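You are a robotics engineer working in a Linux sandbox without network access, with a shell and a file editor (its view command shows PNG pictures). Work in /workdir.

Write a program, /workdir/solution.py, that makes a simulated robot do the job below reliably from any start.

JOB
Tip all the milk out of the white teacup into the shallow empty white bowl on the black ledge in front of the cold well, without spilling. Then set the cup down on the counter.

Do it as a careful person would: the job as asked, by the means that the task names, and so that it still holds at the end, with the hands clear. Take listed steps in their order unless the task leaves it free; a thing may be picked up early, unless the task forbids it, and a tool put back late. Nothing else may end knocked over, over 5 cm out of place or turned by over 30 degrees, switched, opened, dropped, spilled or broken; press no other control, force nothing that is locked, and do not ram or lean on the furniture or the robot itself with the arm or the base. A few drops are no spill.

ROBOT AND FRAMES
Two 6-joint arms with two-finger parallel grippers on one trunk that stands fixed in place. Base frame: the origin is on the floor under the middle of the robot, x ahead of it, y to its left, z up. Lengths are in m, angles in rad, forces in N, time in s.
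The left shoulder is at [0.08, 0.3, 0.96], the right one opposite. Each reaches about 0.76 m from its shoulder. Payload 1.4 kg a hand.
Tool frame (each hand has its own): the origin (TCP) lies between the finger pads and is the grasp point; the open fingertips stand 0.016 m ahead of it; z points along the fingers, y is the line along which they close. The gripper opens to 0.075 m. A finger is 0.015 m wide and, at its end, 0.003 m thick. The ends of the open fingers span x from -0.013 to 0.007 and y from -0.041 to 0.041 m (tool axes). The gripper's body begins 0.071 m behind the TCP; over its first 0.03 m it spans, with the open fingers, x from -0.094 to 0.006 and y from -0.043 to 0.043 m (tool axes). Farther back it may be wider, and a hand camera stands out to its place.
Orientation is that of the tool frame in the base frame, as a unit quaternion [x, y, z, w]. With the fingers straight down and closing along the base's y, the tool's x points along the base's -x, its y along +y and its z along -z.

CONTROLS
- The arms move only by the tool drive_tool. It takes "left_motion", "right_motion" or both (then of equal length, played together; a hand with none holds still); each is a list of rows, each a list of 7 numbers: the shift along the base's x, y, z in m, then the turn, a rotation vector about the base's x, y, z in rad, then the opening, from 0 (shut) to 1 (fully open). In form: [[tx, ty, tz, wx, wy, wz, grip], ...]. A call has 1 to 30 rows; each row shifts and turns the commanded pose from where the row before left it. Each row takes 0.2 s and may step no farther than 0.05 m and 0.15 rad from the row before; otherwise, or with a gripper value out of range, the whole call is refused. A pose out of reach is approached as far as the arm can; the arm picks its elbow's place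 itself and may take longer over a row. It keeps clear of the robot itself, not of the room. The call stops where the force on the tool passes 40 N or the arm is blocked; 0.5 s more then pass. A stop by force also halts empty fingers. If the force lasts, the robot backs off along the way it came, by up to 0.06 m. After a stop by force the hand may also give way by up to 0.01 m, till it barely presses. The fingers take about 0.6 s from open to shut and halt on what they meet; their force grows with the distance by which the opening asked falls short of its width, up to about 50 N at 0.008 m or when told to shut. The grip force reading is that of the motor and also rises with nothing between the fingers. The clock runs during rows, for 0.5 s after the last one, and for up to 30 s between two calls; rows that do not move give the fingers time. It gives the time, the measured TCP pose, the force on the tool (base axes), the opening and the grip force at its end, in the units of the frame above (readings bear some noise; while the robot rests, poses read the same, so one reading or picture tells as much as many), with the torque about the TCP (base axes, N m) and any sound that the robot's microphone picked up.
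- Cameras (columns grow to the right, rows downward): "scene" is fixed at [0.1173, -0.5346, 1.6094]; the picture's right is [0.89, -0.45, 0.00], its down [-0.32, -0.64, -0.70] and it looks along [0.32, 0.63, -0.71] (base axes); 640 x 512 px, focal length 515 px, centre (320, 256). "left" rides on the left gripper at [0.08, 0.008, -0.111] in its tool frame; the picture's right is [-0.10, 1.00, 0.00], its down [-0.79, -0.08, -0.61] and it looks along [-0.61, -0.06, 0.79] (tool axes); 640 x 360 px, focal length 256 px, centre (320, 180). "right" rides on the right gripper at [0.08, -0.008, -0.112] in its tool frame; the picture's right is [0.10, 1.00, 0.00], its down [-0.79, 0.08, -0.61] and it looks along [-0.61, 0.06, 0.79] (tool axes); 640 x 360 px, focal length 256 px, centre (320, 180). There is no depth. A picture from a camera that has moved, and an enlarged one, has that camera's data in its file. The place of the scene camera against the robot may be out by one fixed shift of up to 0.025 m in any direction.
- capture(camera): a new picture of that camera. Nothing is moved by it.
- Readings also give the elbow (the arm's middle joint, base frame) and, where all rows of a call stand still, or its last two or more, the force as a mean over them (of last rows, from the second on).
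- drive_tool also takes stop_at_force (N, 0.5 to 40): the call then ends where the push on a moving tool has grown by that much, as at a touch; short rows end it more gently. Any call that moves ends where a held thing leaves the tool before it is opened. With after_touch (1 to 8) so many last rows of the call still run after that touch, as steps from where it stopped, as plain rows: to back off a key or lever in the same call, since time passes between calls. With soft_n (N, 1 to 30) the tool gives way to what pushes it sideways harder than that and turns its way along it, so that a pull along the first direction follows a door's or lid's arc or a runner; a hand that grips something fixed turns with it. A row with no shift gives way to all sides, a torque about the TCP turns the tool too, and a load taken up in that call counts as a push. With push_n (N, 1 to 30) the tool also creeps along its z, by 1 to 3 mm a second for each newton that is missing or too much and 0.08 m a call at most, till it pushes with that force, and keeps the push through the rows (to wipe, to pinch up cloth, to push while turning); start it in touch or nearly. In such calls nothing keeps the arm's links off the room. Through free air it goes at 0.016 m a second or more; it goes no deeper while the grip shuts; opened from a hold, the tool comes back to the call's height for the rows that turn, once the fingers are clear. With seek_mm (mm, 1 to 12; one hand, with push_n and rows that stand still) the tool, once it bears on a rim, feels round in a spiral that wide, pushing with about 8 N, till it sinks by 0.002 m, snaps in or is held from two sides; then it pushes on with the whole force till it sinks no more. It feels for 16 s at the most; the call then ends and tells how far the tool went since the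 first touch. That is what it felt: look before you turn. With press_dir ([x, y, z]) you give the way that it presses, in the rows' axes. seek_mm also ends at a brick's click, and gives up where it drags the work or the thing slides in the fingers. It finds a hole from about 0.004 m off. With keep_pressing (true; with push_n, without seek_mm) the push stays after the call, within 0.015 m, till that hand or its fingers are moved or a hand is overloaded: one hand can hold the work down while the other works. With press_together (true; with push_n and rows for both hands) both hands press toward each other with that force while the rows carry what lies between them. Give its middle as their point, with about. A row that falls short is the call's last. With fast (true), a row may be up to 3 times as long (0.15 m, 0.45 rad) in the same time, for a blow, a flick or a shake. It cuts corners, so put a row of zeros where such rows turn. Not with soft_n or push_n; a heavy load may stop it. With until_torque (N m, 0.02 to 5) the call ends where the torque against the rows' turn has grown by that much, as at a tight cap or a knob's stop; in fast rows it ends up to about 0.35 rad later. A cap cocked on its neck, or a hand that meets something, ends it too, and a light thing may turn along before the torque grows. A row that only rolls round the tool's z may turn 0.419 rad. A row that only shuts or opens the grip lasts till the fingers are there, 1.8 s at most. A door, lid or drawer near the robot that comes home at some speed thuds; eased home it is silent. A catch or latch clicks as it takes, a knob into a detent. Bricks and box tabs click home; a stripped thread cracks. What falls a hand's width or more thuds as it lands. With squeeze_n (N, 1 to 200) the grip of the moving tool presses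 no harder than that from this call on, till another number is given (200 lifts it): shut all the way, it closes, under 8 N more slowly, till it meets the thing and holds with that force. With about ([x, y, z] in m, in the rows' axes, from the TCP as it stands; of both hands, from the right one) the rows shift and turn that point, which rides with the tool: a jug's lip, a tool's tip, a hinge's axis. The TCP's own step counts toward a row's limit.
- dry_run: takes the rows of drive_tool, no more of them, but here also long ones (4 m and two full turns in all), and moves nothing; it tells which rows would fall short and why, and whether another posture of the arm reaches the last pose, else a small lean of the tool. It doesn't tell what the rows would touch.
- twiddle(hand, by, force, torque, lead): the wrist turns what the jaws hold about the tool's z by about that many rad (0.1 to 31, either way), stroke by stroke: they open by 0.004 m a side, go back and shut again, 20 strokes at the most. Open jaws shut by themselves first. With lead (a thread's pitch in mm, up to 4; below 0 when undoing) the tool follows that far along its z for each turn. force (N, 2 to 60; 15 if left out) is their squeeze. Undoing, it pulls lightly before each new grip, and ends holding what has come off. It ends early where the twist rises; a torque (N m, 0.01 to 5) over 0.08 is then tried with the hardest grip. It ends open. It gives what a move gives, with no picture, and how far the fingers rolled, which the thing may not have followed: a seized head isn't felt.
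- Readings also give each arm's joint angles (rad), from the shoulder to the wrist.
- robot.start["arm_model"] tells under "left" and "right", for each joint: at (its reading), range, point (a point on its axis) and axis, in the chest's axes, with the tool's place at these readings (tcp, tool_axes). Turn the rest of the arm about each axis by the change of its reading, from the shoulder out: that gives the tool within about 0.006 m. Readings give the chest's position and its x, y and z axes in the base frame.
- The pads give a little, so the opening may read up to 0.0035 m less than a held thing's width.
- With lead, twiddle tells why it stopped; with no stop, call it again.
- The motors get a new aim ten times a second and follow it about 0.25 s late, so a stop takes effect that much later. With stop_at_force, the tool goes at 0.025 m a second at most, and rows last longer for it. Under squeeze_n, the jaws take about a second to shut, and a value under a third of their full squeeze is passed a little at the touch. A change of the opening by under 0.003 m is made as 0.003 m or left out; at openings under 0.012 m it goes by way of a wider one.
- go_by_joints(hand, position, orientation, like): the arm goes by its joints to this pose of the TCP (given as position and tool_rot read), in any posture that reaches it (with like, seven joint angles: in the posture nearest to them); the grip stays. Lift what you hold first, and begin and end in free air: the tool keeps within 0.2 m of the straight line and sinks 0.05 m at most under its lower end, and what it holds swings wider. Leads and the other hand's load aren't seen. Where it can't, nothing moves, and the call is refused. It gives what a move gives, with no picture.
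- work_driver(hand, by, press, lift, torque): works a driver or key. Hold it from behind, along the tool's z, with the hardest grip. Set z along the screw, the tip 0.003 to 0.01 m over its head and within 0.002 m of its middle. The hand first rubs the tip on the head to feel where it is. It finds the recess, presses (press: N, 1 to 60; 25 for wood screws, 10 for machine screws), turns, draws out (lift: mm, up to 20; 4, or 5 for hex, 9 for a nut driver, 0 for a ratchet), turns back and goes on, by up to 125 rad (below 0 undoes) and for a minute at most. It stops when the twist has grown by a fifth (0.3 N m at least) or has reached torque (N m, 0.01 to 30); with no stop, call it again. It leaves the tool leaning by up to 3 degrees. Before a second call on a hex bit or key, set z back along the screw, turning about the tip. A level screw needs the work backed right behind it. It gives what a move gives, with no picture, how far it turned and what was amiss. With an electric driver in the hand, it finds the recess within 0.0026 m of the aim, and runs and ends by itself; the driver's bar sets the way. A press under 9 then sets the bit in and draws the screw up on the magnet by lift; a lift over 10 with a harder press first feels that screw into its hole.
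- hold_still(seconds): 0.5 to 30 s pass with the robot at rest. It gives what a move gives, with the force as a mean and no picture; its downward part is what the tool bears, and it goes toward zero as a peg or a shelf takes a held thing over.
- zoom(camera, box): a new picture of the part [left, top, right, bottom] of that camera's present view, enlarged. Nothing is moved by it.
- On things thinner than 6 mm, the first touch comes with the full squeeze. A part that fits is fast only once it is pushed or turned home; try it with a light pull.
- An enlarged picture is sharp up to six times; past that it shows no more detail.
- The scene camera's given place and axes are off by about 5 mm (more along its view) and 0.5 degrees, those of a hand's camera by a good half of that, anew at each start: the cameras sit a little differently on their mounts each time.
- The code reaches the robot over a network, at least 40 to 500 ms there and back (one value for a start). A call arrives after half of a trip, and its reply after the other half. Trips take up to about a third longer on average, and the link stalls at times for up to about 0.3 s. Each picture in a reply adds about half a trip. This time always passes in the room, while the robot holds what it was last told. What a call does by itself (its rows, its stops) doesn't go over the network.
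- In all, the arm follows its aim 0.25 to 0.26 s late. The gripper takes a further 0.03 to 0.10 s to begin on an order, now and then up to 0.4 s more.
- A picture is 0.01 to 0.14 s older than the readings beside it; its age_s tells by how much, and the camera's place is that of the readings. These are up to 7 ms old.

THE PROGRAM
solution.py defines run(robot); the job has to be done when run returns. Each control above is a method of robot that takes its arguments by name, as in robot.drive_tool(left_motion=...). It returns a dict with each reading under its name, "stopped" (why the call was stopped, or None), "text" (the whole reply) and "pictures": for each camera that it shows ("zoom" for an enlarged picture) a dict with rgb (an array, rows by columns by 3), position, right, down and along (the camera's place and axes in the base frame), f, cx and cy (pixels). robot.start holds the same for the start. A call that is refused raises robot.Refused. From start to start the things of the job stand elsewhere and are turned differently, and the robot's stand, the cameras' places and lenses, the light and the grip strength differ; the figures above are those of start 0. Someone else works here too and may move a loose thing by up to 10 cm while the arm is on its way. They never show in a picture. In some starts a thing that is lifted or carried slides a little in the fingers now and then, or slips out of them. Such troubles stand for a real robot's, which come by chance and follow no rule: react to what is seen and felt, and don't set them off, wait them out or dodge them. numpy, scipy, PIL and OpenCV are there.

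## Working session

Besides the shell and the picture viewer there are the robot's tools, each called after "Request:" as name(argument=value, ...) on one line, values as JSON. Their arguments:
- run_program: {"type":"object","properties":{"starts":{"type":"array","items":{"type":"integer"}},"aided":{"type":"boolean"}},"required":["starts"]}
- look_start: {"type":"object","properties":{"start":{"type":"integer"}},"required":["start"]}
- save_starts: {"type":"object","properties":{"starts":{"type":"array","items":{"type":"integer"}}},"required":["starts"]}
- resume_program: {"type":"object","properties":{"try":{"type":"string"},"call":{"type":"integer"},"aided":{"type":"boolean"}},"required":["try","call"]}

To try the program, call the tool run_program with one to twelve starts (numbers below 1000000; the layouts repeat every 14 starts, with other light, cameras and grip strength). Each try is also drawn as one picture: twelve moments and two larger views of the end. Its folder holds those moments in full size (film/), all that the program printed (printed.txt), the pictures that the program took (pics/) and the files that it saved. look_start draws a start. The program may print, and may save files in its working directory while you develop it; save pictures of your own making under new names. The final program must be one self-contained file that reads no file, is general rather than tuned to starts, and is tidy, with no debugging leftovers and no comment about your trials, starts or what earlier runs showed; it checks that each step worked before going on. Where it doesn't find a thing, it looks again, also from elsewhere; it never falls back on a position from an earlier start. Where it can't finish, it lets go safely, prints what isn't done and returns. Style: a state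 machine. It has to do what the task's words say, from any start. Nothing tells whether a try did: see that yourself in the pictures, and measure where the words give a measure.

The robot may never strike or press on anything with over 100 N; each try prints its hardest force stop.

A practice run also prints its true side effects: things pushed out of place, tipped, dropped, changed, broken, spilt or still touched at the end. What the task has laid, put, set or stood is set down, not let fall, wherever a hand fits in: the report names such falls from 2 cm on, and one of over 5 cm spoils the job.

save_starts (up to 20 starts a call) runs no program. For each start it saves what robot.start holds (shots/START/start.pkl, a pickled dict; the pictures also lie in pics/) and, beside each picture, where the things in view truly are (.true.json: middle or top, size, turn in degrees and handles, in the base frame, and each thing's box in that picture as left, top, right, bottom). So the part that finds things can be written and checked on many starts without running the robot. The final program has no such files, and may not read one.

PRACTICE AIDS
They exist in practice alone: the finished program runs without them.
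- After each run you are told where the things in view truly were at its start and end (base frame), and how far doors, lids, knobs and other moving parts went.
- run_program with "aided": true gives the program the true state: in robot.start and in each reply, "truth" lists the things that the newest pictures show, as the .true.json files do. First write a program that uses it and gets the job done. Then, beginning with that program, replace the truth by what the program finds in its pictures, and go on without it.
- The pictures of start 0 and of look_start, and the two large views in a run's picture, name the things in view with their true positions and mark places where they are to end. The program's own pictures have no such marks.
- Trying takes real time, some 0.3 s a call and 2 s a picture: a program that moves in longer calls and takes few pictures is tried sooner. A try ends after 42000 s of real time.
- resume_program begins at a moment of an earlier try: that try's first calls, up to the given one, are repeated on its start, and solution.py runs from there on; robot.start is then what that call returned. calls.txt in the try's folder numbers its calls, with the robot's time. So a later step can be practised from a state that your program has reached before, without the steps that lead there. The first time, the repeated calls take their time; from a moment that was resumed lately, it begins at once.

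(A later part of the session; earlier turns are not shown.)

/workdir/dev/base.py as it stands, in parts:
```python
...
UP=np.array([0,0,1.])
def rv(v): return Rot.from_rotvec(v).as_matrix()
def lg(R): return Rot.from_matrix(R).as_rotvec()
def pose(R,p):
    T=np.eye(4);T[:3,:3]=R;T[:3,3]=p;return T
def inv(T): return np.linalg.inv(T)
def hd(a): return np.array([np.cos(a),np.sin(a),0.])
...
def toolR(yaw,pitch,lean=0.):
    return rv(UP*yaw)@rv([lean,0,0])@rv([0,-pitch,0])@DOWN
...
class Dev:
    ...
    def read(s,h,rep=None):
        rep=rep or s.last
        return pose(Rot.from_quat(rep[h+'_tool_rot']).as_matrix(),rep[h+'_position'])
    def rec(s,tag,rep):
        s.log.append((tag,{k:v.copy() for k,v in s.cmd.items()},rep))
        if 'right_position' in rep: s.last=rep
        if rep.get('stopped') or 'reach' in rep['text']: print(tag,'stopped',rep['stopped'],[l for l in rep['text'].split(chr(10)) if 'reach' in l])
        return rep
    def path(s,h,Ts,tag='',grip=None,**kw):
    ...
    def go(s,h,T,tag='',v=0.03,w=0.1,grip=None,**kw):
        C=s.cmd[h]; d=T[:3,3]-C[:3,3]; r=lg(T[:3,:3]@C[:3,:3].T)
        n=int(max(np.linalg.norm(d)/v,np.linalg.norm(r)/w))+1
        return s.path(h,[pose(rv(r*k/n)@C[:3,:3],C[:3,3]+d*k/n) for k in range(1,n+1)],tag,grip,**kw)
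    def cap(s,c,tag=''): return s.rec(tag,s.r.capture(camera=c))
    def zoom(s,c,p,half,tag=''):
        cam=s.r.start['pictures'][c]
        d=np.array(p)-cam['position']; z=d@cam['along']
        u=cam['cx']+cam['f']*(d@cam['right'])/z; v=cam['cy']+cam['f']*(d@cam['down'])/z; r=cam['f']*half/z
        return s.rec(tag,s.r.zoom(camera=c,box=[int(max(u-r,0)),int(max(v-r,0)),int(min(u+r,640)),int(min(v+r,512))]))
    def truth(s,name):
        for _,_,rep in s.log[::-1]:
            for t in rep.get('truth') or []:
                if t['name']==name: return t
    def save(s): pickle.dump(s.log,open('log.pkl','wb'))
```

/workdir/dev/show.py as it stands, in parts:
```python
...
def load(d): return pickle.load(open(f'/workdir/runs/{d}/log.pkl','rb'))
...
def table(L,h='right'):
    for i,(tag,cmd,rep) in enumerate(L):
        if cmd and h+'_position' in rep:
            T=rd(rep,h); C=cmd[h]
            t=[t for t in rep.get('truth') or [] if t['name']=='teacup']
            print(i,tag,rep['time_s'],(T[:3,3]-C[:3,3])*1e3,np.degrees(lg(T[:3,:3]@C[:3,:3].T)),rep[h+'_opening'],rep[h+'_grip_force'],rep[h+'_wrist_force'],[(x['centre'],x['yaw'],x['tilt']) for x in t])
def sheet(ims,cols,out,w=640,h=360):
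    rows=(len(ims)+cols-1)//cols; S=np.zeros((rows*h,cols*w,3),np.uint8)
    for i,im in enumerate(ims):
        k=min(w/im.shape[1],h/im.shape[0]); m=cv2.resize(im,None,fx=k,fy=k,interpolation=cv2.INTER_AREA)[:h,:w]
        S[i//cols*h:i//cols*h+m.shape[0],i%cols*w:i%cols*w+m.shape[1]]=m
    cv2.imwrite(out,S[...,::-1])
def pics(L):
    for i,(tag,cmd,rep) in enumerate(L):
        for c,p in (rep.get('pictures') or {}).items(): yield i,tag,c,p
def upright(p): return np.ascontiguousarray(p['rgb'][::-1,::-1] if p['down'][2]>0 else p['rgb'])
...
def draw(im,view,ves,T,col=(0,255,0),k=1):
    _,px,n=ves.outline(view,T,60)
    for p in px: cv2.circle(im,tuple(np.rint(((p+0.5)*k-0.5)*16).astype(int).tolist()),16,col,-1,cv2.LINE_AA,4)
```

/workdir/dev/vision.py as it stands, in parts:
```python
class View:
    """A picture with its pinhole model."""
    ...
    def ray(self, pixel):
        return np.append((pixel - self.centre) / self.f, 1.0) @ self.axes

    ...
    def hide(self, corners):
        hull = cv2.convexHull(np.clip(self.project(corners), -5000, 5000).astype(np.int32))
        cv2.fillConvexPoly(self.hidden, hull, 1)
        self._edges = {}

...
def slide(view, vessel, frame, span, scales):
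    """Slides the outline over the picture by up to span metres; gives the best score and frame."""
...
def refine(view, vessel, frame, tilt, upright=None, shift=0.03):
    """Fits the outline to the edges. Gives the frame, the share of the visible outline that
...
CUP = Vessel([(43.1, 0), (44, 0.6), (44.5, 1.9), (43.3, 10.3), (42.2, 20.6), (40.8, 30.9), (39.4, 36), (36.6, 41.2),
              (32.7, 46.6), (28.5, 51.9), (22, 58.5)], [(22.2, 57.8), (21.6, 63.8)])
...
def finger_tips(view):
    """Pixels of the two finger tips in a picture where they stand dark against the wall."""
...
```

```bash
cd /workdir; cat > dev/hand.py <<'EOF'
def mount_error(view,tool,opening):
    tips=finger_tips(view); Ti=inv(tool)
    r=[Ti[:3,:3]@view.ray(t) for t in tips]; e=Ti[:3,:3]@view.eye+Ti[:3,3]
    A=np.c_[-r[0],r[1]]; x=np.linalg.lstsq(A,np.array([0,opening+0.003,0]),rcond=None)[0]
    return np.array([0.0062,0,0.0155])-(e+(r[0]*x[0]+r[1]*x[1])/2)
def hand_parts(opening):
    y=opening/2
    fingers=[np.array([(x,s*w,z) for x,z,t in((0.008,0.018,0.006),(-0.009,0.018,0.006),(0.008,-0.06,0.042),(-0.08,-0.06,0.042)) for w in(y-0.002,y+t)]) for s in(-1,1)]
    return fingers+[np.array([(x,w,z) for x in(-0.096,0.008) for w in(-0.05,0.05) for z in(-0.055,-0.11)])]
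def hand_view(pic,tool,opening,mount):
    V=View(pic); V.eye=V.eye+tool[:3,:3]@mount
    for part in hand_parts(opening): V.hide(part@tool[:3,:3].T+tool[:3,3])
    return V
EOF
cat > dev/e3.py <<'EOF'
def run(robot):
    D=Dev(robot); fits=[]
    def look(tag,guess,span=0.02):
        p=D.cap('right',tag)['pictures']['right']
        V=hand_view(p,D.read('right'),D.last['right_opening'],mount)
        sc,T=slide(V,CUP,guess,span,(0.92,0.96,1,1.04,1.08)); T,ag,vis=refine(V,CUP,T,0.08)
        fits.append((len(D.log)-1,T,D.read('right'),D.last['right_opening'],mount,sc,ag,vis)); return T
    def tcup():
        t=D.truth('teacup'); c=np.array(t['centre'])-0.013*hd(np.radians(t['yaw'])); c[2]=t['foot_top_z'][1]; return c
    def settle(T,tag,**kw):
        for k in range(3):
            R=D.read('right'); C=D.cmd['right']
            if np.linalg.norm(T[:3,3]-R[:3,3])<0.0012: break
            D.go('right',pose(T[:3,:3],T[:3,3]+C[:3,3]-R[:3,3]),tag,v=0.008,**kw)
    try:
        for h in('left','right'):
            T=D.cmd[h].copy(); T[2,3]+=0.11; D.go(h,T,'up')
        D.go('right',pose(toolR(0,1.3),[0.42,-0.3,1.12]),'cal')
        mount=mount_error(View(D.rec('calz',robot.zoom(camera='right',box=[220,110,420,222]))['pictures']['zoom']),D.read('right'),D.last['right_opening'])
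        t=D.truth('spare bowl'); b=np.array(t['centre']); b[2]=t['foot_top_z'][1]
        D.go('left',pose(toolR(-0.95,0.7),b-0.2*hd(-0.95)+UP*0.13),'lview'); D.cap('left','lview')
        c=tcup(); yaw=np.arctan2(c[1]+0.3,c[0]-0.06)-0.1; pitch=0.87
        def grasp(T):
            E=rv(np.cross(UP,T[:3,2]))
            return pose(E@toolR(yaw,pitch,0.1),T[:3,3]+E@(0.042*hd(yaw-np.pi/2)-0.004*hd(yaw)-0.001*UP))
        G=grasp(pose(np.eye(3),c))
        D.go('right',pose(G[:3,:3],G[:3,3]-0.05*hd(yaw)+UP*0.08),'hi',grip=0.4)
        T=look('hi',pose(np.eye(3),tcup())); G=grasp(T); up=T[:3,2]
        D.go('right',pose(G[:3,:3],G[:3,3]+UP*0.06),'mid',v=0.015)
        D.go('right',pose(G[:3,:3],G[:3,3]+UP*0.028),'mid',v=0.01)
        T=look('mid',T); G=grasp(pose(rv(np.cross(UP,up)),T[:3,3]))
        settle(G,'down'); T=look('down',T,0.005)
        D.go('right',D.cmd['right'],'close',grip=0.17)
        D.path('right',[D.cmd['right']]*3,'close',grip=0); T=look('closed',T,0.005)
        G=D.read('right'); H=inv(G)@T
        D.go('right',pose(G[:3,:3],G[:3,3]+UP*0.06),'lift',v=0.005); T=look('lift',D.read('right')@H,0.01)
        D.zoom('scene',T[:3,3],0.12,'lift')
        H=inv(D.read('right'))@T
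        psi=yaw+np.pi/2
        R0=rv(np.cross(T[:3,2],UP))@T[:3,:3]
        def pour(th):
            d=np.degrees(th); Rt=rv(np.cross(UP,hd(psi))*th)
            lip=b-hd(psi)*np.interp(d,[0,25,90],[0.045,0.02,0.01])+UP*(0.008+np.interp(d,[0,30,45,60,90],[0.078,0.062,0.048,0.033,0.022]))
            return pose(Rt@R0,lip-Rt@hd(psi)*0.0435)@inv(H)
        D.go('right',pour(0),'over',v=0.008)
        prev=0
        for d,n in((22,10),(45,20),(70,20),(108,25)):
            D.path('right',[pour(np.radians(a)) for a in np.linspace(prev,d,n+1)[1:]],f'p{d}'); prev=d
            look(f'p{d}',D.read('right')@H,0.01); D.cap('left',f'p{d}'); D.zoom('scene',b+UP*0.04,0.14,f'p{d}')
        D.rec('hold',robot.hold_still(seconds=2))
        D.path('right',[pour(np.radians(a)) for a in np.linspace(prev,0,25)[1:]],'back')
        T=look('back',D.read('right')@H,0.01); D.cap('left','back')
        D.go('right',pose(G[:3,:3],G[:3,3]+UP*0.07),'ret',v=0.012)
        D.go('right',pose(G[:3,:3],G[:3,3]-UP*0.006),'put',v=0.005)
        D.go('right',D.cmd['right'],'open',grip=0.35)
        D.go('right',pose(G[:3,:3],G[:3,3]+UP*0.07),'away',v=0.01)
        D.go('right',pose(toolR(0,1.5),[0.42,-0.3,1.2]),'park'); D.cap('left','end'); D.go('left',pose(toolR(0,1.5),[0.42,0.3,1.2]),'park')
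        D.zoom('scene',(b+c)/2,0.2,'end')
    finally: D.save(); pickle.dump(fits,open('fits.pkl','wb'))
EOF
echo "exec(open('/workdir/dev/hand.py').read())" >> dev/show.py
cat dev/base.py dev/vision.py dev/hand.py dev/e3.py > solution.py
```

```text
(no output)
```

Request:
run_program(starts=[0], aided=true)

```text
start 0: the program ran to its end; ended at 73 s after 50 calls; force stops 0; side effects: none; picture: runs/005_start0/film.png
truly, at the start (base frame, m): teacup middle [0.522, -0.066, 0.93], turned 11.0 degrees; spare bowl middle [0.482, 0.103, 0.924], turned 119.0 degrees; cold well thermostat middle [0.355, 0.309, 0.789], turned to -25.0 degrees (shut -75.0, open 75.0); cooling switch middle [0.36, 0.394, 0.792], turned to 10.0 degrees (shut -10.0, open 10.0); fridge thermostat middle [0.37, -0.211, 0.789], turned to -25.0 degrees (shut -75.0, open 75.0); canopy light switch middle [0.358, 0.469, 0.792], turned to 10.0 degrees (shut -10.0, open 10.0); fridge switch middle [0.375, -0.126, 0.792], turned to 10.0 degrees (shut -10.0, open 10.0); butter portion middle [0.726, 0.173, 0.813], turned 111.0 degrees
truly, at the end (base frame, m): teacup middle [0.529, -0.09, 0.93], turned 7.0 degrees; spare bowl middle [0.482, 0.103, 0.924], turned 119.0 degrees; cold well thermostat middle [0.355, 0.309, 0.789], turned to -25.0 degrees (shut -75.0, open 75.0); cooling switch middle [0.36, 0.394, 0.792], turned to 10.0 degrees (shut -10.0, open 10.0); fridge thermostat middle [0.37, -0.211, 0.789], turned to -25.0 degrees (shut -75.0, open 75.0)
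truly, parts that move: cold well thermostat turns from -75 (shut) to 75 (open) degrees: -25 at the start, -25 to -25 on the way, -25 at the end; cooling switch turns from -10 (shut) to 10 (open) degrees: 10 at the start, 10 to 10 on the way, 10 at the end; fridge thermostat turns from -75 (shut) to 75 (open) degrees: -25 at the start, -25 to -25 on the way, -25 at the end; canopy light switch turns from -10 (shut) to 10 (open) degrees: 10 at the start, 10 to 10 on the way, 10 at the end; fridge switch turns from -10 (shut) to 10 (open) degrees: 10 at the start, 10 to 10 on the way, 10 at the end
p108 stopped None ['right hand out of reach, approached as far as the arm can: row 15 (row 15: the arm would meet the other arm; short by 0.003 m and 0.035 rad)']
```

```bash
cd /workdir; cat > dev/s3.py <<'EOF'
from show import *
r=sys.argv[1]; L=load(r); F=pickle.load(open(f'runs/{r}/fits.pkl','rb')); table(L[6:-5]); F={f[0]:f for f in F}
ims=[]
for i,t,c,p in pics(L):
    if i<7: continue
    im=p['rgb'].copy()
    if i in F:
        _,T,tool,op,m,sc,ag,vis=F[i]; V=hand_view(p,tool,op,m); draw(im,V,CUP,T); im[cv2.Canny(V.hidden*255,1,2)>0]=(0,0,255)
        H=inv(tool)@T; print(t,round(sc,2),round(ag,2),round(vis,2),H[:3,3]*1e3,'pitch,lean',np.degrees(np.array([np.arctan2(-H[0,2],-H[2,2]),np.arcsin(H[1,2])])))
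    ims.append(im[::-1,::-1] if c!='zoom' else im)
sheet(ims,5,'/tmp/z.png',400,225)
EOF
python3 dev/s3.py 005_start0
```

```text
1 hi 12.2 [-0.4 -2.  -0.2] [-0.1 -0.6 -0.3] 0.0296 0.1 [-5.0, -2.8, -3.7] [([0.522, -0.066, 0.93], 11.0, 0)]
3 mid 14.0 [-0.6 -1.8  0.9] [-0.2 -0.7 -0.4] 0.0296 0.2 [-7.5, -3.5, -3.6] [([0.522, -0.066, 0.93], 11.0, 0)]
4 mid 15.5 [-0.1 -1.7  5.6] [-0.1 -0.7 -0.3] 0.0296 0.0 [1.2, 0.4, 1.9] [([0.522, -0.066, 0.93], 11.0, 0)]
6 down 17.5 [ 1.5 -2.   7.3] [-0.1 -0.7 -0.2] 0.0296 0.0 [2.3, 0.0, 2.9] [([0.522, -0.066, 0.93], 11.0, 0)]
7 down 18.4 [ 0.8 -1.2  5.1] [-0.1 -0.5 -0. ] 0.0296 0.1 [3.8, 1.2, 1.8] [([0.522, -0.066, 0.93], 11.0, 0)]
8 down 19.2 [ 0.2 -0.9  2.4] [-0.1 -0.4 -0.1] 0.0296 0.0 [-1.5, -1.3, 0.5] [([0.522, -0.066, 0.93], 11.0, 0)]
10 close 20.6 [ 0.2 -0.9  2.4] [-0.  -0.4 -0.2] 0.0126 0.0 [-0.7, -0.8, 0.0] [([0.522, -0.066, 0.93], 11.0, 0)]
11 close 22.1 [ 0.3 -1.1  2.4] [-0.  -0.4 -0.2] 0.0054 50.6 [-1.9, -0.8, 1.6] [([0.522, -0.065, 0.931], 9.0, 1)]
13 lift 25.7 [ -7.9  -4.1 -25.8] [-1.7  3.9 -0.3] 0.0054 49.8 [-1.5, -0.5, -6.6] [([0.513, -0.07, 0.962], 9.0, 6)]
16 over 29.1 [ -7.3  -8.2 -15.5] [-2.5  2.7  0.1] 0.0054 49.9 [-4.3, -4.4, -5.3] [([0.514, 0.009, 0.985], 9.0, 4)]
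17 p22 31.8 [ -6.4  -4.2 -14.2] [-1.4  2.9  0.2] 0.0054 50.6 [-9.3, -10.1, -8.0] [([0.509, 0.028, 0.995], 11.0, 24)]
21 p45 37.5 [ -3.4   0.1 -12.4] [-0.5  2.5  0.6] 0.0054 49.8 [-7.8, -11.7, -7.7] [([0.51, 0.038, 1.001], 14.0, 46)]
25 p70 43.0 [-0.6  0.4 -4.8] [0.7 1.6 1.1] 0.0051 50.3 [0.2, -0.8, 0.0] [([0.51, 0.054, 1.012], 19.0, 71)]
29 p108 47.5 [ 20.5 -46.2  -3.4] [31.2 13.7  0.6] 0.0051 49.8 [-4.3, -7.4, -3.5] [([0.511, 0.057, 1.012], 20.0, 76)]
33 hold 51.0 [ 20.5 -46.2  -3.4] [31.2 13.7  0.6] 0.0051 50.4 [-3.5, -7.2, -3.4] [([0.511, 0.057, 1.012], 20.0, 76)]
34 back 56.5 [ 17.9 -50.4 -13.4] [28.6 13.6 -1.4] 0.0051 50.1 [0.3, 0.7, -1.5] [([0.537, -0.023, 1.012], 10.0, 30)]
37 ret 59.3 [ 18.2 -48.1 -15.3] [29.4 14.2 -2.5] 0.0051 50.2 [0.5, -0.1, -3.1] [([0.537, -0.104, 1.008], 10.0, 31)]
38 put 63.2 [ 18.2 -49.7  -1. ] [29.5 13.2 -2.1] 0.0051 50.1 [0.4, 0.4, -0.7] [([0.537, -0.105, 0.947], 10.0, 31)]
39 open 64.4 [ 19.3 -47.8   1.7] [30.1 12.6 -1.4] 0.0262 0.4 [2.3, -0.1, 1.3] [([0.534, -0.095, 0.933], 7.0, 11)]
hi 0.61 0.97 0.75 [25.5 40.  99.9] pitch,lean [52.7  3.8]
mid 0.58 0.94 0.82 [23.8 39.7 26.8] pitch,lean [49.8  5.8]
down 0.52 0.88 0.89 [-3.3 40.3  3.6] pitch,lean [48.6  5.6]
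closed 0.54 0.89 0.81 [-3.8 42.2  3.9] pitch,lean [49.4  6.5]
lift 0.61 0.91 0.81 [-3.5 42.   4.5] pitch,lean [49.4  7.6]
p22 0.56 0.99 0.82 [-3.  42.3  4. ] pitch,lean [49.3  8.1]
p45 0.4 0.88 0.81 [-2.8 42.   4.1] pitch,lean [50.   7.9]
p70 0.45 0.85 0.82 [-2.9 42.1  3.1] pitch,lean [51.1  8.5]
p108 0.47 0.85 0.82 [-2.5 41.7  3. ] pitch,lean [49.8  7.4]
back 0.6 0.93 0.82 [-3.4 43.   5.2] pitch,lean [49.2  7.3]
```

View /tmp/z.png

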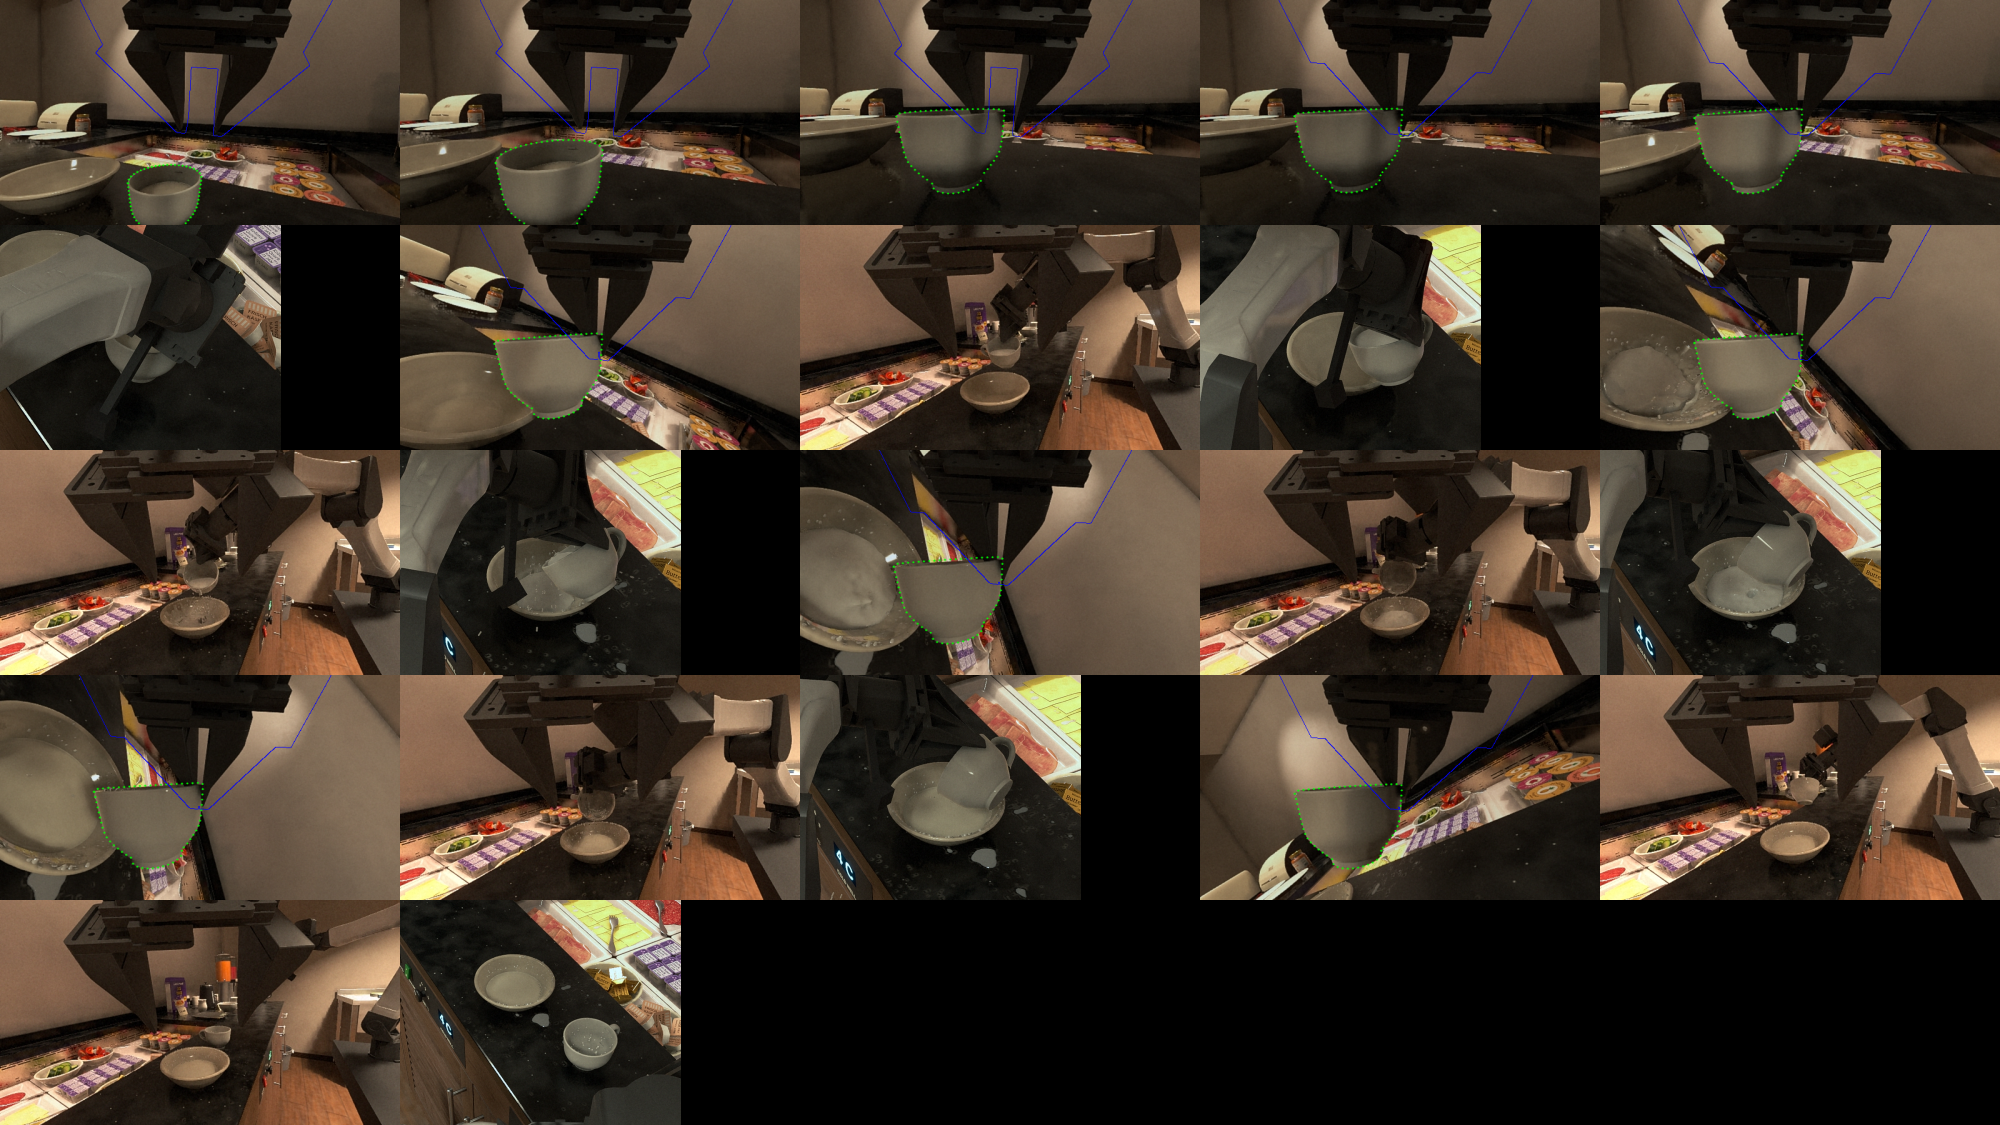

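```bash
cd /workdir; python3 -c "
from dev.show import *
L=load('005_start0'); P={(t,c):p for i,t,c,p in pics(L)}
g=lambda x:(255*(x/255)**0.7).astype('u1')
sheet([g(P['p45','zoom']['rgb']),g(P['p70','zoom']['rgb']),g(P['end','zoom']['rgb']),g(upright(P['p45','left'])[140:320,200:425]),g(P['p45','right']['rgb'][::-1,::-1][100:,:340]),g(P['p70','right']['rgb'][::-1,::-1][100:,:340])],3,'/tmp/z.png',640,512)
"
```

```text
(no output)
```

View /tmp/z.png

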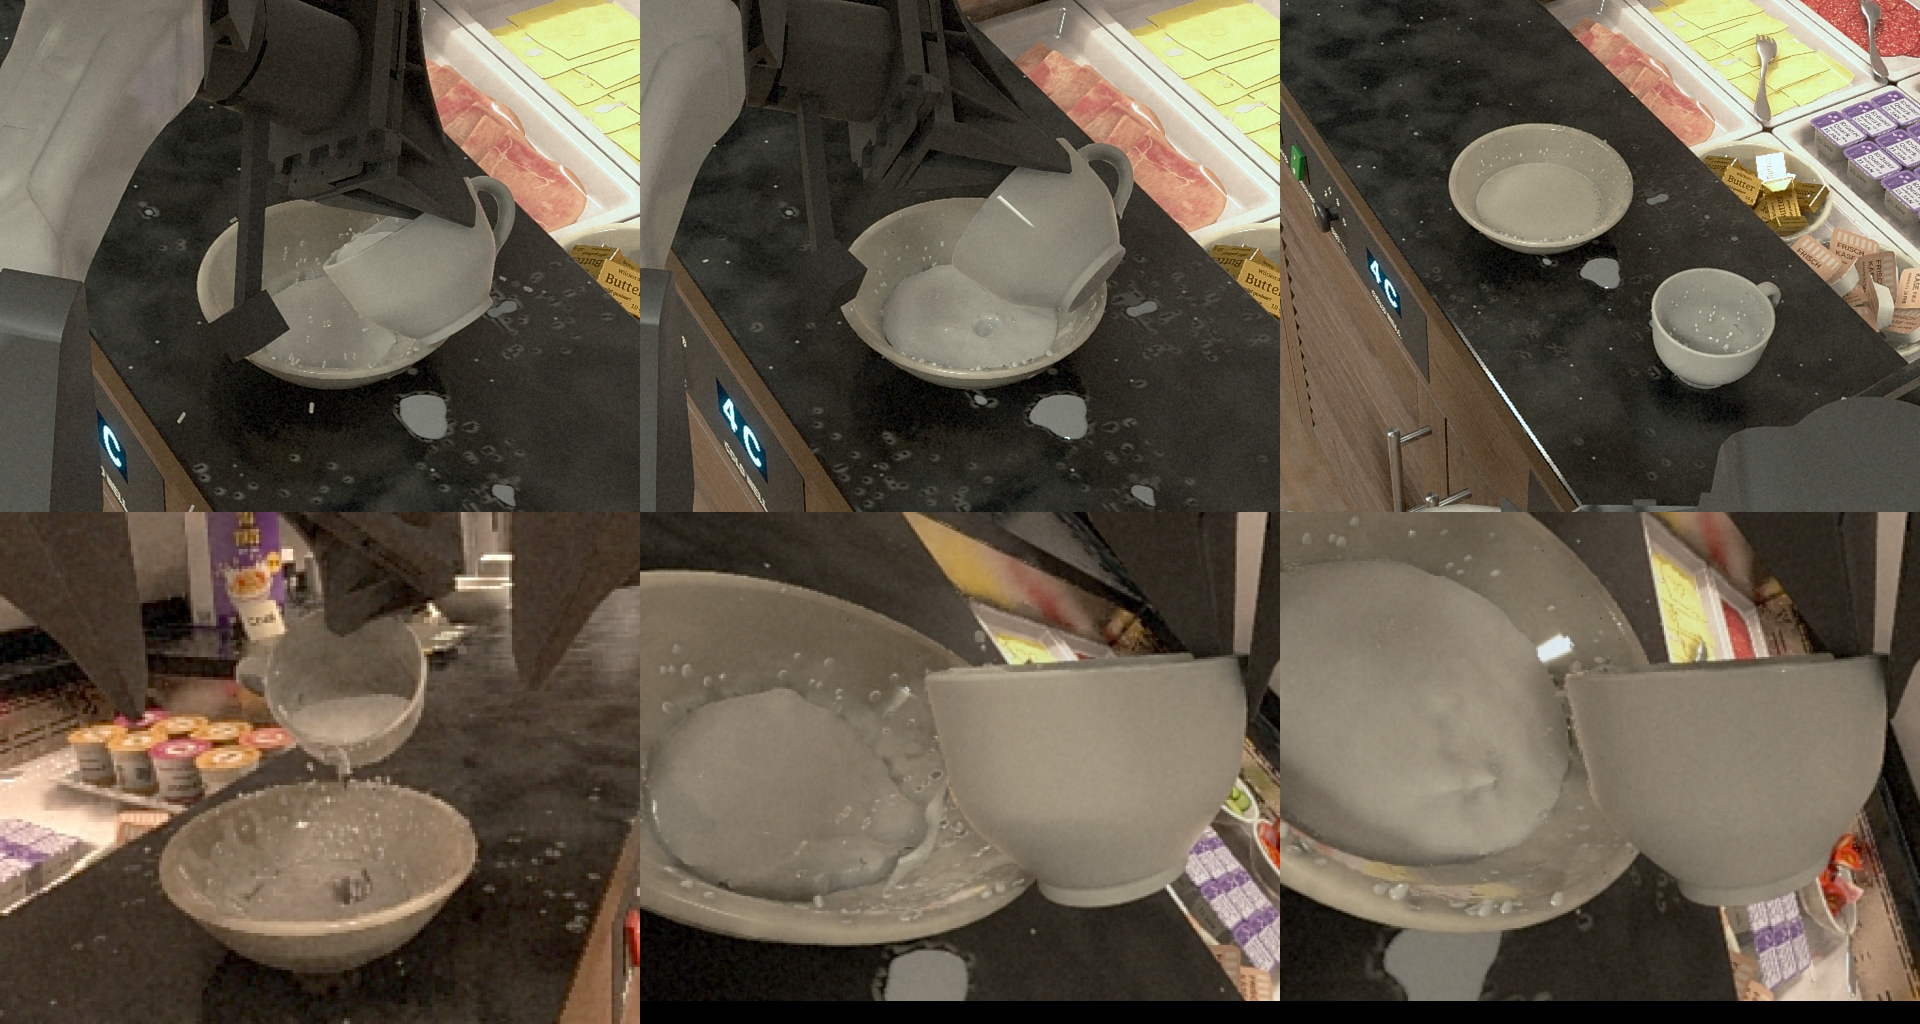

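```bash
cd /workdir; sed -n 17,23p runs/005_start0/calls.txt; python3 -c "
from dev.show import *
F=pickle.load(open('runs/005_start0/fits.pkl','rb'))
_,T,tool,op,m,*_=F[4]; open('dev/e4h.py','w').write(f'H=np.array({(inv(tool)@T).tolist()})\nmount=np.array({m.tolist()})\n')
"
cat > dev/e4.py <<'EOF'
def run(robot):
    D=Dev(robot); D.grip['right']=0
    def follow(Ts,tag):
        R=D.read('right'); e=Ts[0][:3,3]-R[:3,3]; r=lg(Ts[0][:3,:3]@R[:3,:3].T); D.cmd['right']=R; n=min(len(Ts)-1,4)
        D.path('right',[pose(rv(-r*max(0,1-k/n))@T[:3,:3],T[:3,3]-e*max(0,1-k/n)) for k,T in enumerate(Ts)][1:],tag)
    try:
        b=np.array([0.482,0.103,0.949]); c=np.array([0.509,-0.0685,0.961])
        D.go('left',pose(toolR(-0.8,0.7),b-0.27*hd(-1.15)+UP*0.10),'lview')
        yaw=np.arctan2(c[1]+0.3,c[0]-0.06)-0.1; psi=yaw+np.pi/2
        T=D.read('right')@H
        R0=rv(np.cross(T[:3,2],UP))@T[:3,:3]
        def pour(d):
            th=np.radians(d); Rt=rv(np.cross(UP,hd(psi))*th)
            lip=b+hd(psi)*np.interp(d,*AHEAD)/1e3+UP*(0.005+np.interp(d,*HIGH)/1e3)
            return pose(Rt@R0,lip-Rt@hd(psi)*0.0435)@inv(H)
        R=D.read('right'); D.go('right',pose(pour(0)[:3,:3],R[:3,3]+0.045*UP),'up',v=0.008)
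        D.go('right',pour(0),'over',v=0.008)
        prev=0
        for d,n in STEPS:
            follow([pour(a) for a in np.linspace(prev,d,n+1)],f'p{d}'); prev=d
            if 20<d<100: D.cap('right',f'p{d}'); D.zoom('scene',b+UP*0.02,0.14,f'p{d}')
        D.rec('hold',robot.hold_still(seconds=2)); D.cap('right','hold'); D.cap('left','hold')
        follow([pour(a) for a in np.linspace(prev,0,20)],'back')
        D.go('right',pose(R[:3,:3],R[:3,3]+[-0.1,-0.25,0.05]),'ret',v=0.03)
        D.zoom('scene',b,0.17,'end')
    finally: D.save()
EOF
cat > dev/v.py <<'EOF'
AHEAD=([0,25,50,70,110],[30,34,34,20,0]); HIGH=([0,15,28,40,60,110],[78,60,34,24,20,20]); STEPS=((15,6),(24,6),(35,12),(45,12),(60,15),(80,15),(108,12))
EOF
cat dev/base.py dev/e4h.py dev/v.py dev/e4.py > solution.py
cat > dev/s4.py <<'EOF'
from show import *
import glob,os
r=os.path.basename(sorted(glob.glob('/workdir/runs/*'))[-1]); L=load(r); table(L[3:-2])
g=lambda x:(255*(x/255)**0.7).astype('u1')
sheet([g(p['rgb'] if c=='zoom' else p['rgb'][::-1,::-1][40:,:360] if c=='right' else p['rgb'][::-1,::-1][100:300,270:500]) for i,t,c,p in pics(L) if i>0],5,'/tmp/z.png',390,340)
EOF
```

```text
17 22.1 s drive_tool
18 22.3 s capture
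19 25.7 s drive_tool
20 25.9 s capture
21 26.1 s zoom
22 29.1 s drive_tool
23 31.8 s drive_tool
```

Request:
resume_program(try="005_start0", call=19, aided=true)

```text
start 0: the program crashed; ended at 38 s after 6 calls; force stops 0; side effects: teacup is still touched; picture: runs/006_start0/film.png
truly, at the start (base frame, m): teacup middle [0.522, -0.066, 0.93], turned 11.0 degrees; spare bowl middle [0.482, 0.103, 0.924], turned 119.0 degrees; cold well thermostat middle [0.355, 0.309, 0.789], turned to -25.0 degrees (shut -75.0, open 75.0); cooling switch middle [0.36, 0.394, 0.792], turned to 10.0 degrees (shut -10.0, open 10.0); fridge thermostat middle [0.37, -0.211, 0.789], turned to -25.0 degrees (shut -75.0, open 75.0); canopy light switch middle [0.358, 0.469, 0.792], turned to 10.0 degrees (shut -10.0, open 10.0); fridge switch middle [0.375, -0.126, 0.792], turned to 10.0 degrees (shut -10.0, open 10.0); butter portion middle [0.726, 0.173, 0.813], turned 111.0 degrees
truly, at the end (base frame, m): teacup middle [0.498, 0.086, 0.984], turned 11.0 degrees; spare bowl middle [0.482, 0.103, 0.924], turned 119.0 degrees; cooling switch middle [0.36, 0.394, 0.792], turned to 10.0 degrees (shut -10.0, open 10.0); cold well thermostat middle [0.355, 0.309, 0.789], turned to -25.0 degrees (shut -75.0, open 75.0); canopy light switch middle [0.358, 0.469, 0.792], turned to 10.0 degrees (shut -10.0, open 10.0); foil lid middle [0.718, 0.015, 0.825], its own corners [[0.697, 0.034, 0.818], [0.704, -0.011, 0.816], [0.739, -0.003, 0.832], [0.731, 0.04, 0.834]], 100% lying open; foil lid middle [0.72, -0.014, 0.831], its own corners [[0.696, -0.016, 0.816], [0.712, -0.032, 0.855], [0.745, -0.013, 0.846], [0.728, 0.002, 0.809]], 64% lying open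; foil lid middle [0.702, -0.057, 0.827], its own corners [[0.673, -0.062, 0.829], [0.712, -0.085, 0.836], [0.73, -0.052, 0.825], [0.692, -0.031, 0.819]], 100% lying open; cream cheese portion middle [0.723, -0.021, 0.827], turned -42.0 degrees; butter portion middle [0.726, 0.135, 0.82], turned -45.0 degrees; fridge switch middle [0.375, -0.126, 0.792], turned to 10.0 degrees (shut -10.0, open 10.0); butter portion middle [0.733, 0.073, 0.813], turned -2.0 degrees; foil lid middle [0.724, -0.024, 0.811], its own corners [[0.695, -0.03, 0.81], [0.733, -0.048, 0.828], [0.752, -0.017, 0.811], [0.714, -0.001, 0.796]], 100% lying open; foil lid middle [0.731, -0.054, 0.828], its own corners [[0.721, -0.069, 0.849], [0.743, -0.03, 0.844], [0.742, -0.039, 0.805], [0.72, -0.075, 0.812]], 21% lying open; cream cheese portion middle [0.738, -0.058, 0.828], turned 59.0 degrees; butter portion middle [0.726, 0.173, 0.813], turned 111.0 degrees
truly, parts that move: cold well thermostat turns from -75 (shut) to 75 (open) degrees: -25 at the start, -25 to -25 on the way, -25 at the end; cooling switch turns from -10 (shut) to 10 (open) degrees: 10 at the start, 10 to 10 on the way, 10 at the end; fridge thermostat turns from -75 (shut) to 75 (open) degrees: -25 at the start, -25 to -25 on the way, -25 at the end; canopy light switch turns from -10 (shut) to 10 (open) degrees: 10 at the start, 10 to 10 on the way, 10 at the end; fridge switch turns from -10 (shut) to 10 (open) degrees: 10 at the start, 10 to 10 on the way, 10 at the end
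Traceback (most recent call last):
  File "solution.py", line 89, in run
    if 20<d<100: D.cap('right',f'p{d}'); D.zoom('scene',b+UP*0.02,0.14,f'p{d}')
                                         ~~~~~~^^^^^^^^^^^^^^^^^^^^^^^^^^^^^^^^
  File "solution.py", line 57, in zoom
    cam=s.r.start['pictures'][c]
        ~~~~~~~~~~~~~~~~~~~~~^^^
KeyError: 'scene'
```

```bash
cd /workdir; python3 dev/s4.py
```

```text
0 over 33.5 [ 1.4 -0.8  4.9] [-1.1 -1.2  0.9] 0.0054 49.9 [-9.3, -8.2, -8.6] [([0.496, 0.088, 1.001], 10.0, 4)]
1 p15 35.4 [-0.5 -0.   3. ] [ 0.7 -0.   0.3] 0.0054 50.4 [-7.7, -8.5, -7.3] [([0.496, 0.087, 0.996], 10.0, 16)]
```

View /tmp/z.png

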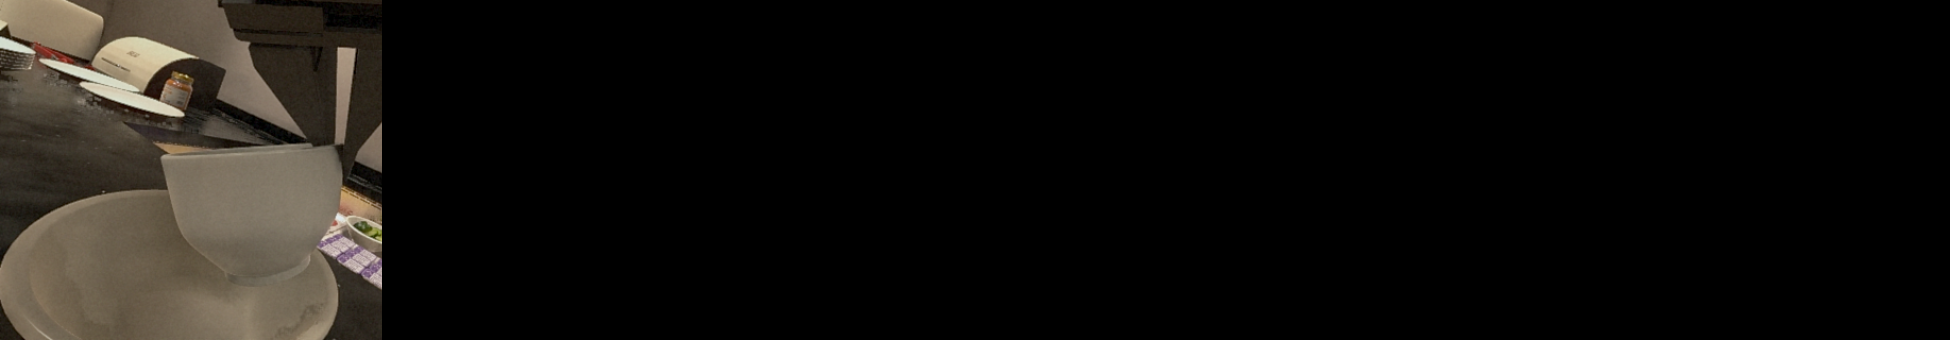

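```bash
cd /workdir; python3 - <<'EOF'
s=open('dev/base.py').read()
s=s.replace("cam=s.r.start['pictures'][c]","if not hasattr(s,'sc'): s.sc=s.r.start['pictures'].get(c) or s.r.capture(camera=c)['pictures'][c]\n        cam=s.sc")
open('dev/base.py','w').write(s)
s=open('dev/e4.py').read()
s=s.replace("        D.zoom('scene',b,0.17,'end')","        D.zoom('scene',b,0.17,'end'); D.go('left',pose(toolR(0,1.5),[0.42,0.3,1.2]),'park'); D.go('right',pose(toolR(0,1.4),[0.42,-0.3,1.2]),'park')")
open('dev/e4.py','w').write(s)
EOF
cat dev/base.py dev/e4h.py dev/v.py dev/e4.py > solution.py
```

```text
(no output)
```

Request:
resume_program(try="005_start0", call=19, aided=true)

```text
start 0: the program ran to its end; ended at 69 s after 29 calls; force stops 0; side effects: teacup tipped; teacup is still touched; picture: runs/007_start0/film.png
truly, at the start (base frame, m): teacup middle [0.522, -0.066, 0.93], turned 11.0 degrees; spare bowl middle [0.482, 0.103, 0.924], turned 119.0 degrees; cold well thermostat middle [0.355, 0.309, 0.789], turned to -25.0 degrees (shut -75.0, open 75.0); cooling switch middle [0.36, 0.394, 0.792], turned to 10.0 degrees (shut -10.0, open 10.0); fridge thermostat middle [0.37, -0.211, 0.789], turned to -25.0 degrees (shut -75.0, open 75.0); canopy light switch middle [0.358, 0.469, 0.792], turned to 10.0 degrees (shut -10.0, open 10.0); fridge switch middle [0.375, -0.126, 0.792], turned to 10.0 degrees (shut -10.0, open 10.0); butter portion middle [0.726, 0.173, 0.813], turned 111.0 degrees
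truly, at the end (base frame, m): teacup middle [0.428, -0.284, 1.208], turned 3.0 degrees; spare bowl middle [0.482, 0.103, 0.924], turned 119.0 degrees; cold well thermostat middle [0.355, 0.309, 0.789], turned to -25.0 degrees (shut -75.0, open 75.0); cooling switch middle [0.36, 0.394, 0.792], turned to 10.0 degrees (shut -10.0, open 10.0); fridge thermostat middle [0.37, -0.211, 0.789], turned to -25.0 degrees (shut -75.0, open 75.0)
truly, parts that move: cold well thermostat turns from -75 (shut) to 75 (open) degrees: -25 at the start, -25 to -25 on the way, -25 at the end; cooling switch turns from -10 (shut) to 10 (open) degrees: 10 at the start, 10 to 10 on the way, 10 at the end; fridge thermostat turns from -75 (shut) to 75 (open) degrees: -25 at the start, -25 to -25 on the way, -25 at the end; canopy light switch turns from -10 (shut) to 10 (open) degrees: 10 at the start, 10 to 10 on the way, 10 at the end; fridge switch turns from -10 (shut) to 10 (open) degrees: 10 at the start, 10 to 10 on the way, 10 at the end
p80 stopped None ['right hand out of reach, approached as far as the arm can: row 4 (row 4: the arm is stretched; short by 0.003 m and 0.035 rad)']
p108 stopped None ['right hand out of reach, approached as far as the arm can: row 11 (row 11: joint 6 at its end (1 is at the shoulder); short by 0.003 m and 0.07 rad)']
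back stopped None ['right hand out of reach, approached as far as the arm can: row 7 (row 7: the arm is stretched; short by 0.002 m and 0.052 rad)']
```

```bash
cd /workdir; python3 dev/s4.py
```

```text
0 over 33.5 [ 1.8 -0.7  5. ] [-1.1 -1.3  0.7] 0.0054 50.0 [-6.0, -5.7, -5.7] [([0.497, 0.088, 1.001], 10.0, 4)]
1 p15 35.4 [-1.2  0.7  3.8] [1.  0.2 0.8] 0.0054 50.2 [-6.7, -6.5, -7.2] [([0.495, 0.087, 0.997], 11.0, 16)]
2 p24 37.4 [ 1.2  0.  -0.4] [-0.  -0.   0.6] 0.0054 50.3 [-10.0, -10.9, -8.5] [([0.498, 0.086, 0.983], 11.0, 26)]
5 p35 41.3 [0.7 2.2 2.4] [ 0.7 -0.1  0.9] 0.0054 49.7 [-4.1, -6.5, -4.3] [([0.498, 0.088, 0.983], 13.0, 36)]
8 p45 44.9 [1.9 2.3 1.6] [ 0.5 -0.6  0.7] 0.0054 49.9 [-4.6, -7.6, -5.0] [([0.5, 0.089, 0.986], 14.0, 47)]
11 p60 49.1 [ 2.5 -0.7  2.8] [ 2.2 -0.6  1. ] 0.0051 49.9 [-2.4, -5.0, -2.1] [([0.502, 0.087, 1.0], 17.0, 60)]
14 p80 51.2 [  5.3 -15.4  -9.6] [17.3  5.8  0.8] 0.0051 49.7 [0.1, -0.4, -0.4] [([0.5, 0.083, 0.999], 17.0, 64)]
17 p108 54.6 [ 3.5 -9.9 -2.7] [9.8 0.1 0.2] 0.0051 49.8 [-1.5, -10.7, -1.5] [([0.497, 0.087, 1.02], 24.0, 101)]
18 hold 57.3 [ 3.3 -9.9 -2.4] [9.9 0.1 0.2] 0.0051 50.5 [2.1, -4.9, -2.9] [([0.497, 0.087, 1.02], 24.0, 101)]
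21 back 59.9 [-19.   47.3  20.8] [-75.1 -28.7   5.2] 0.0051 50.4 [2.2, 3.5, -1.0] [([0.494, 0.088, 1.001], 24.0, 82)]
22 ret 63.4 [-18.8  43.   31.5] [-72.8 -28.   12.4] 0.0051 49.4 [3.6, 3.1, -0.3] [([0.411, -0.327, 1.032], 23.0, 80)]
```

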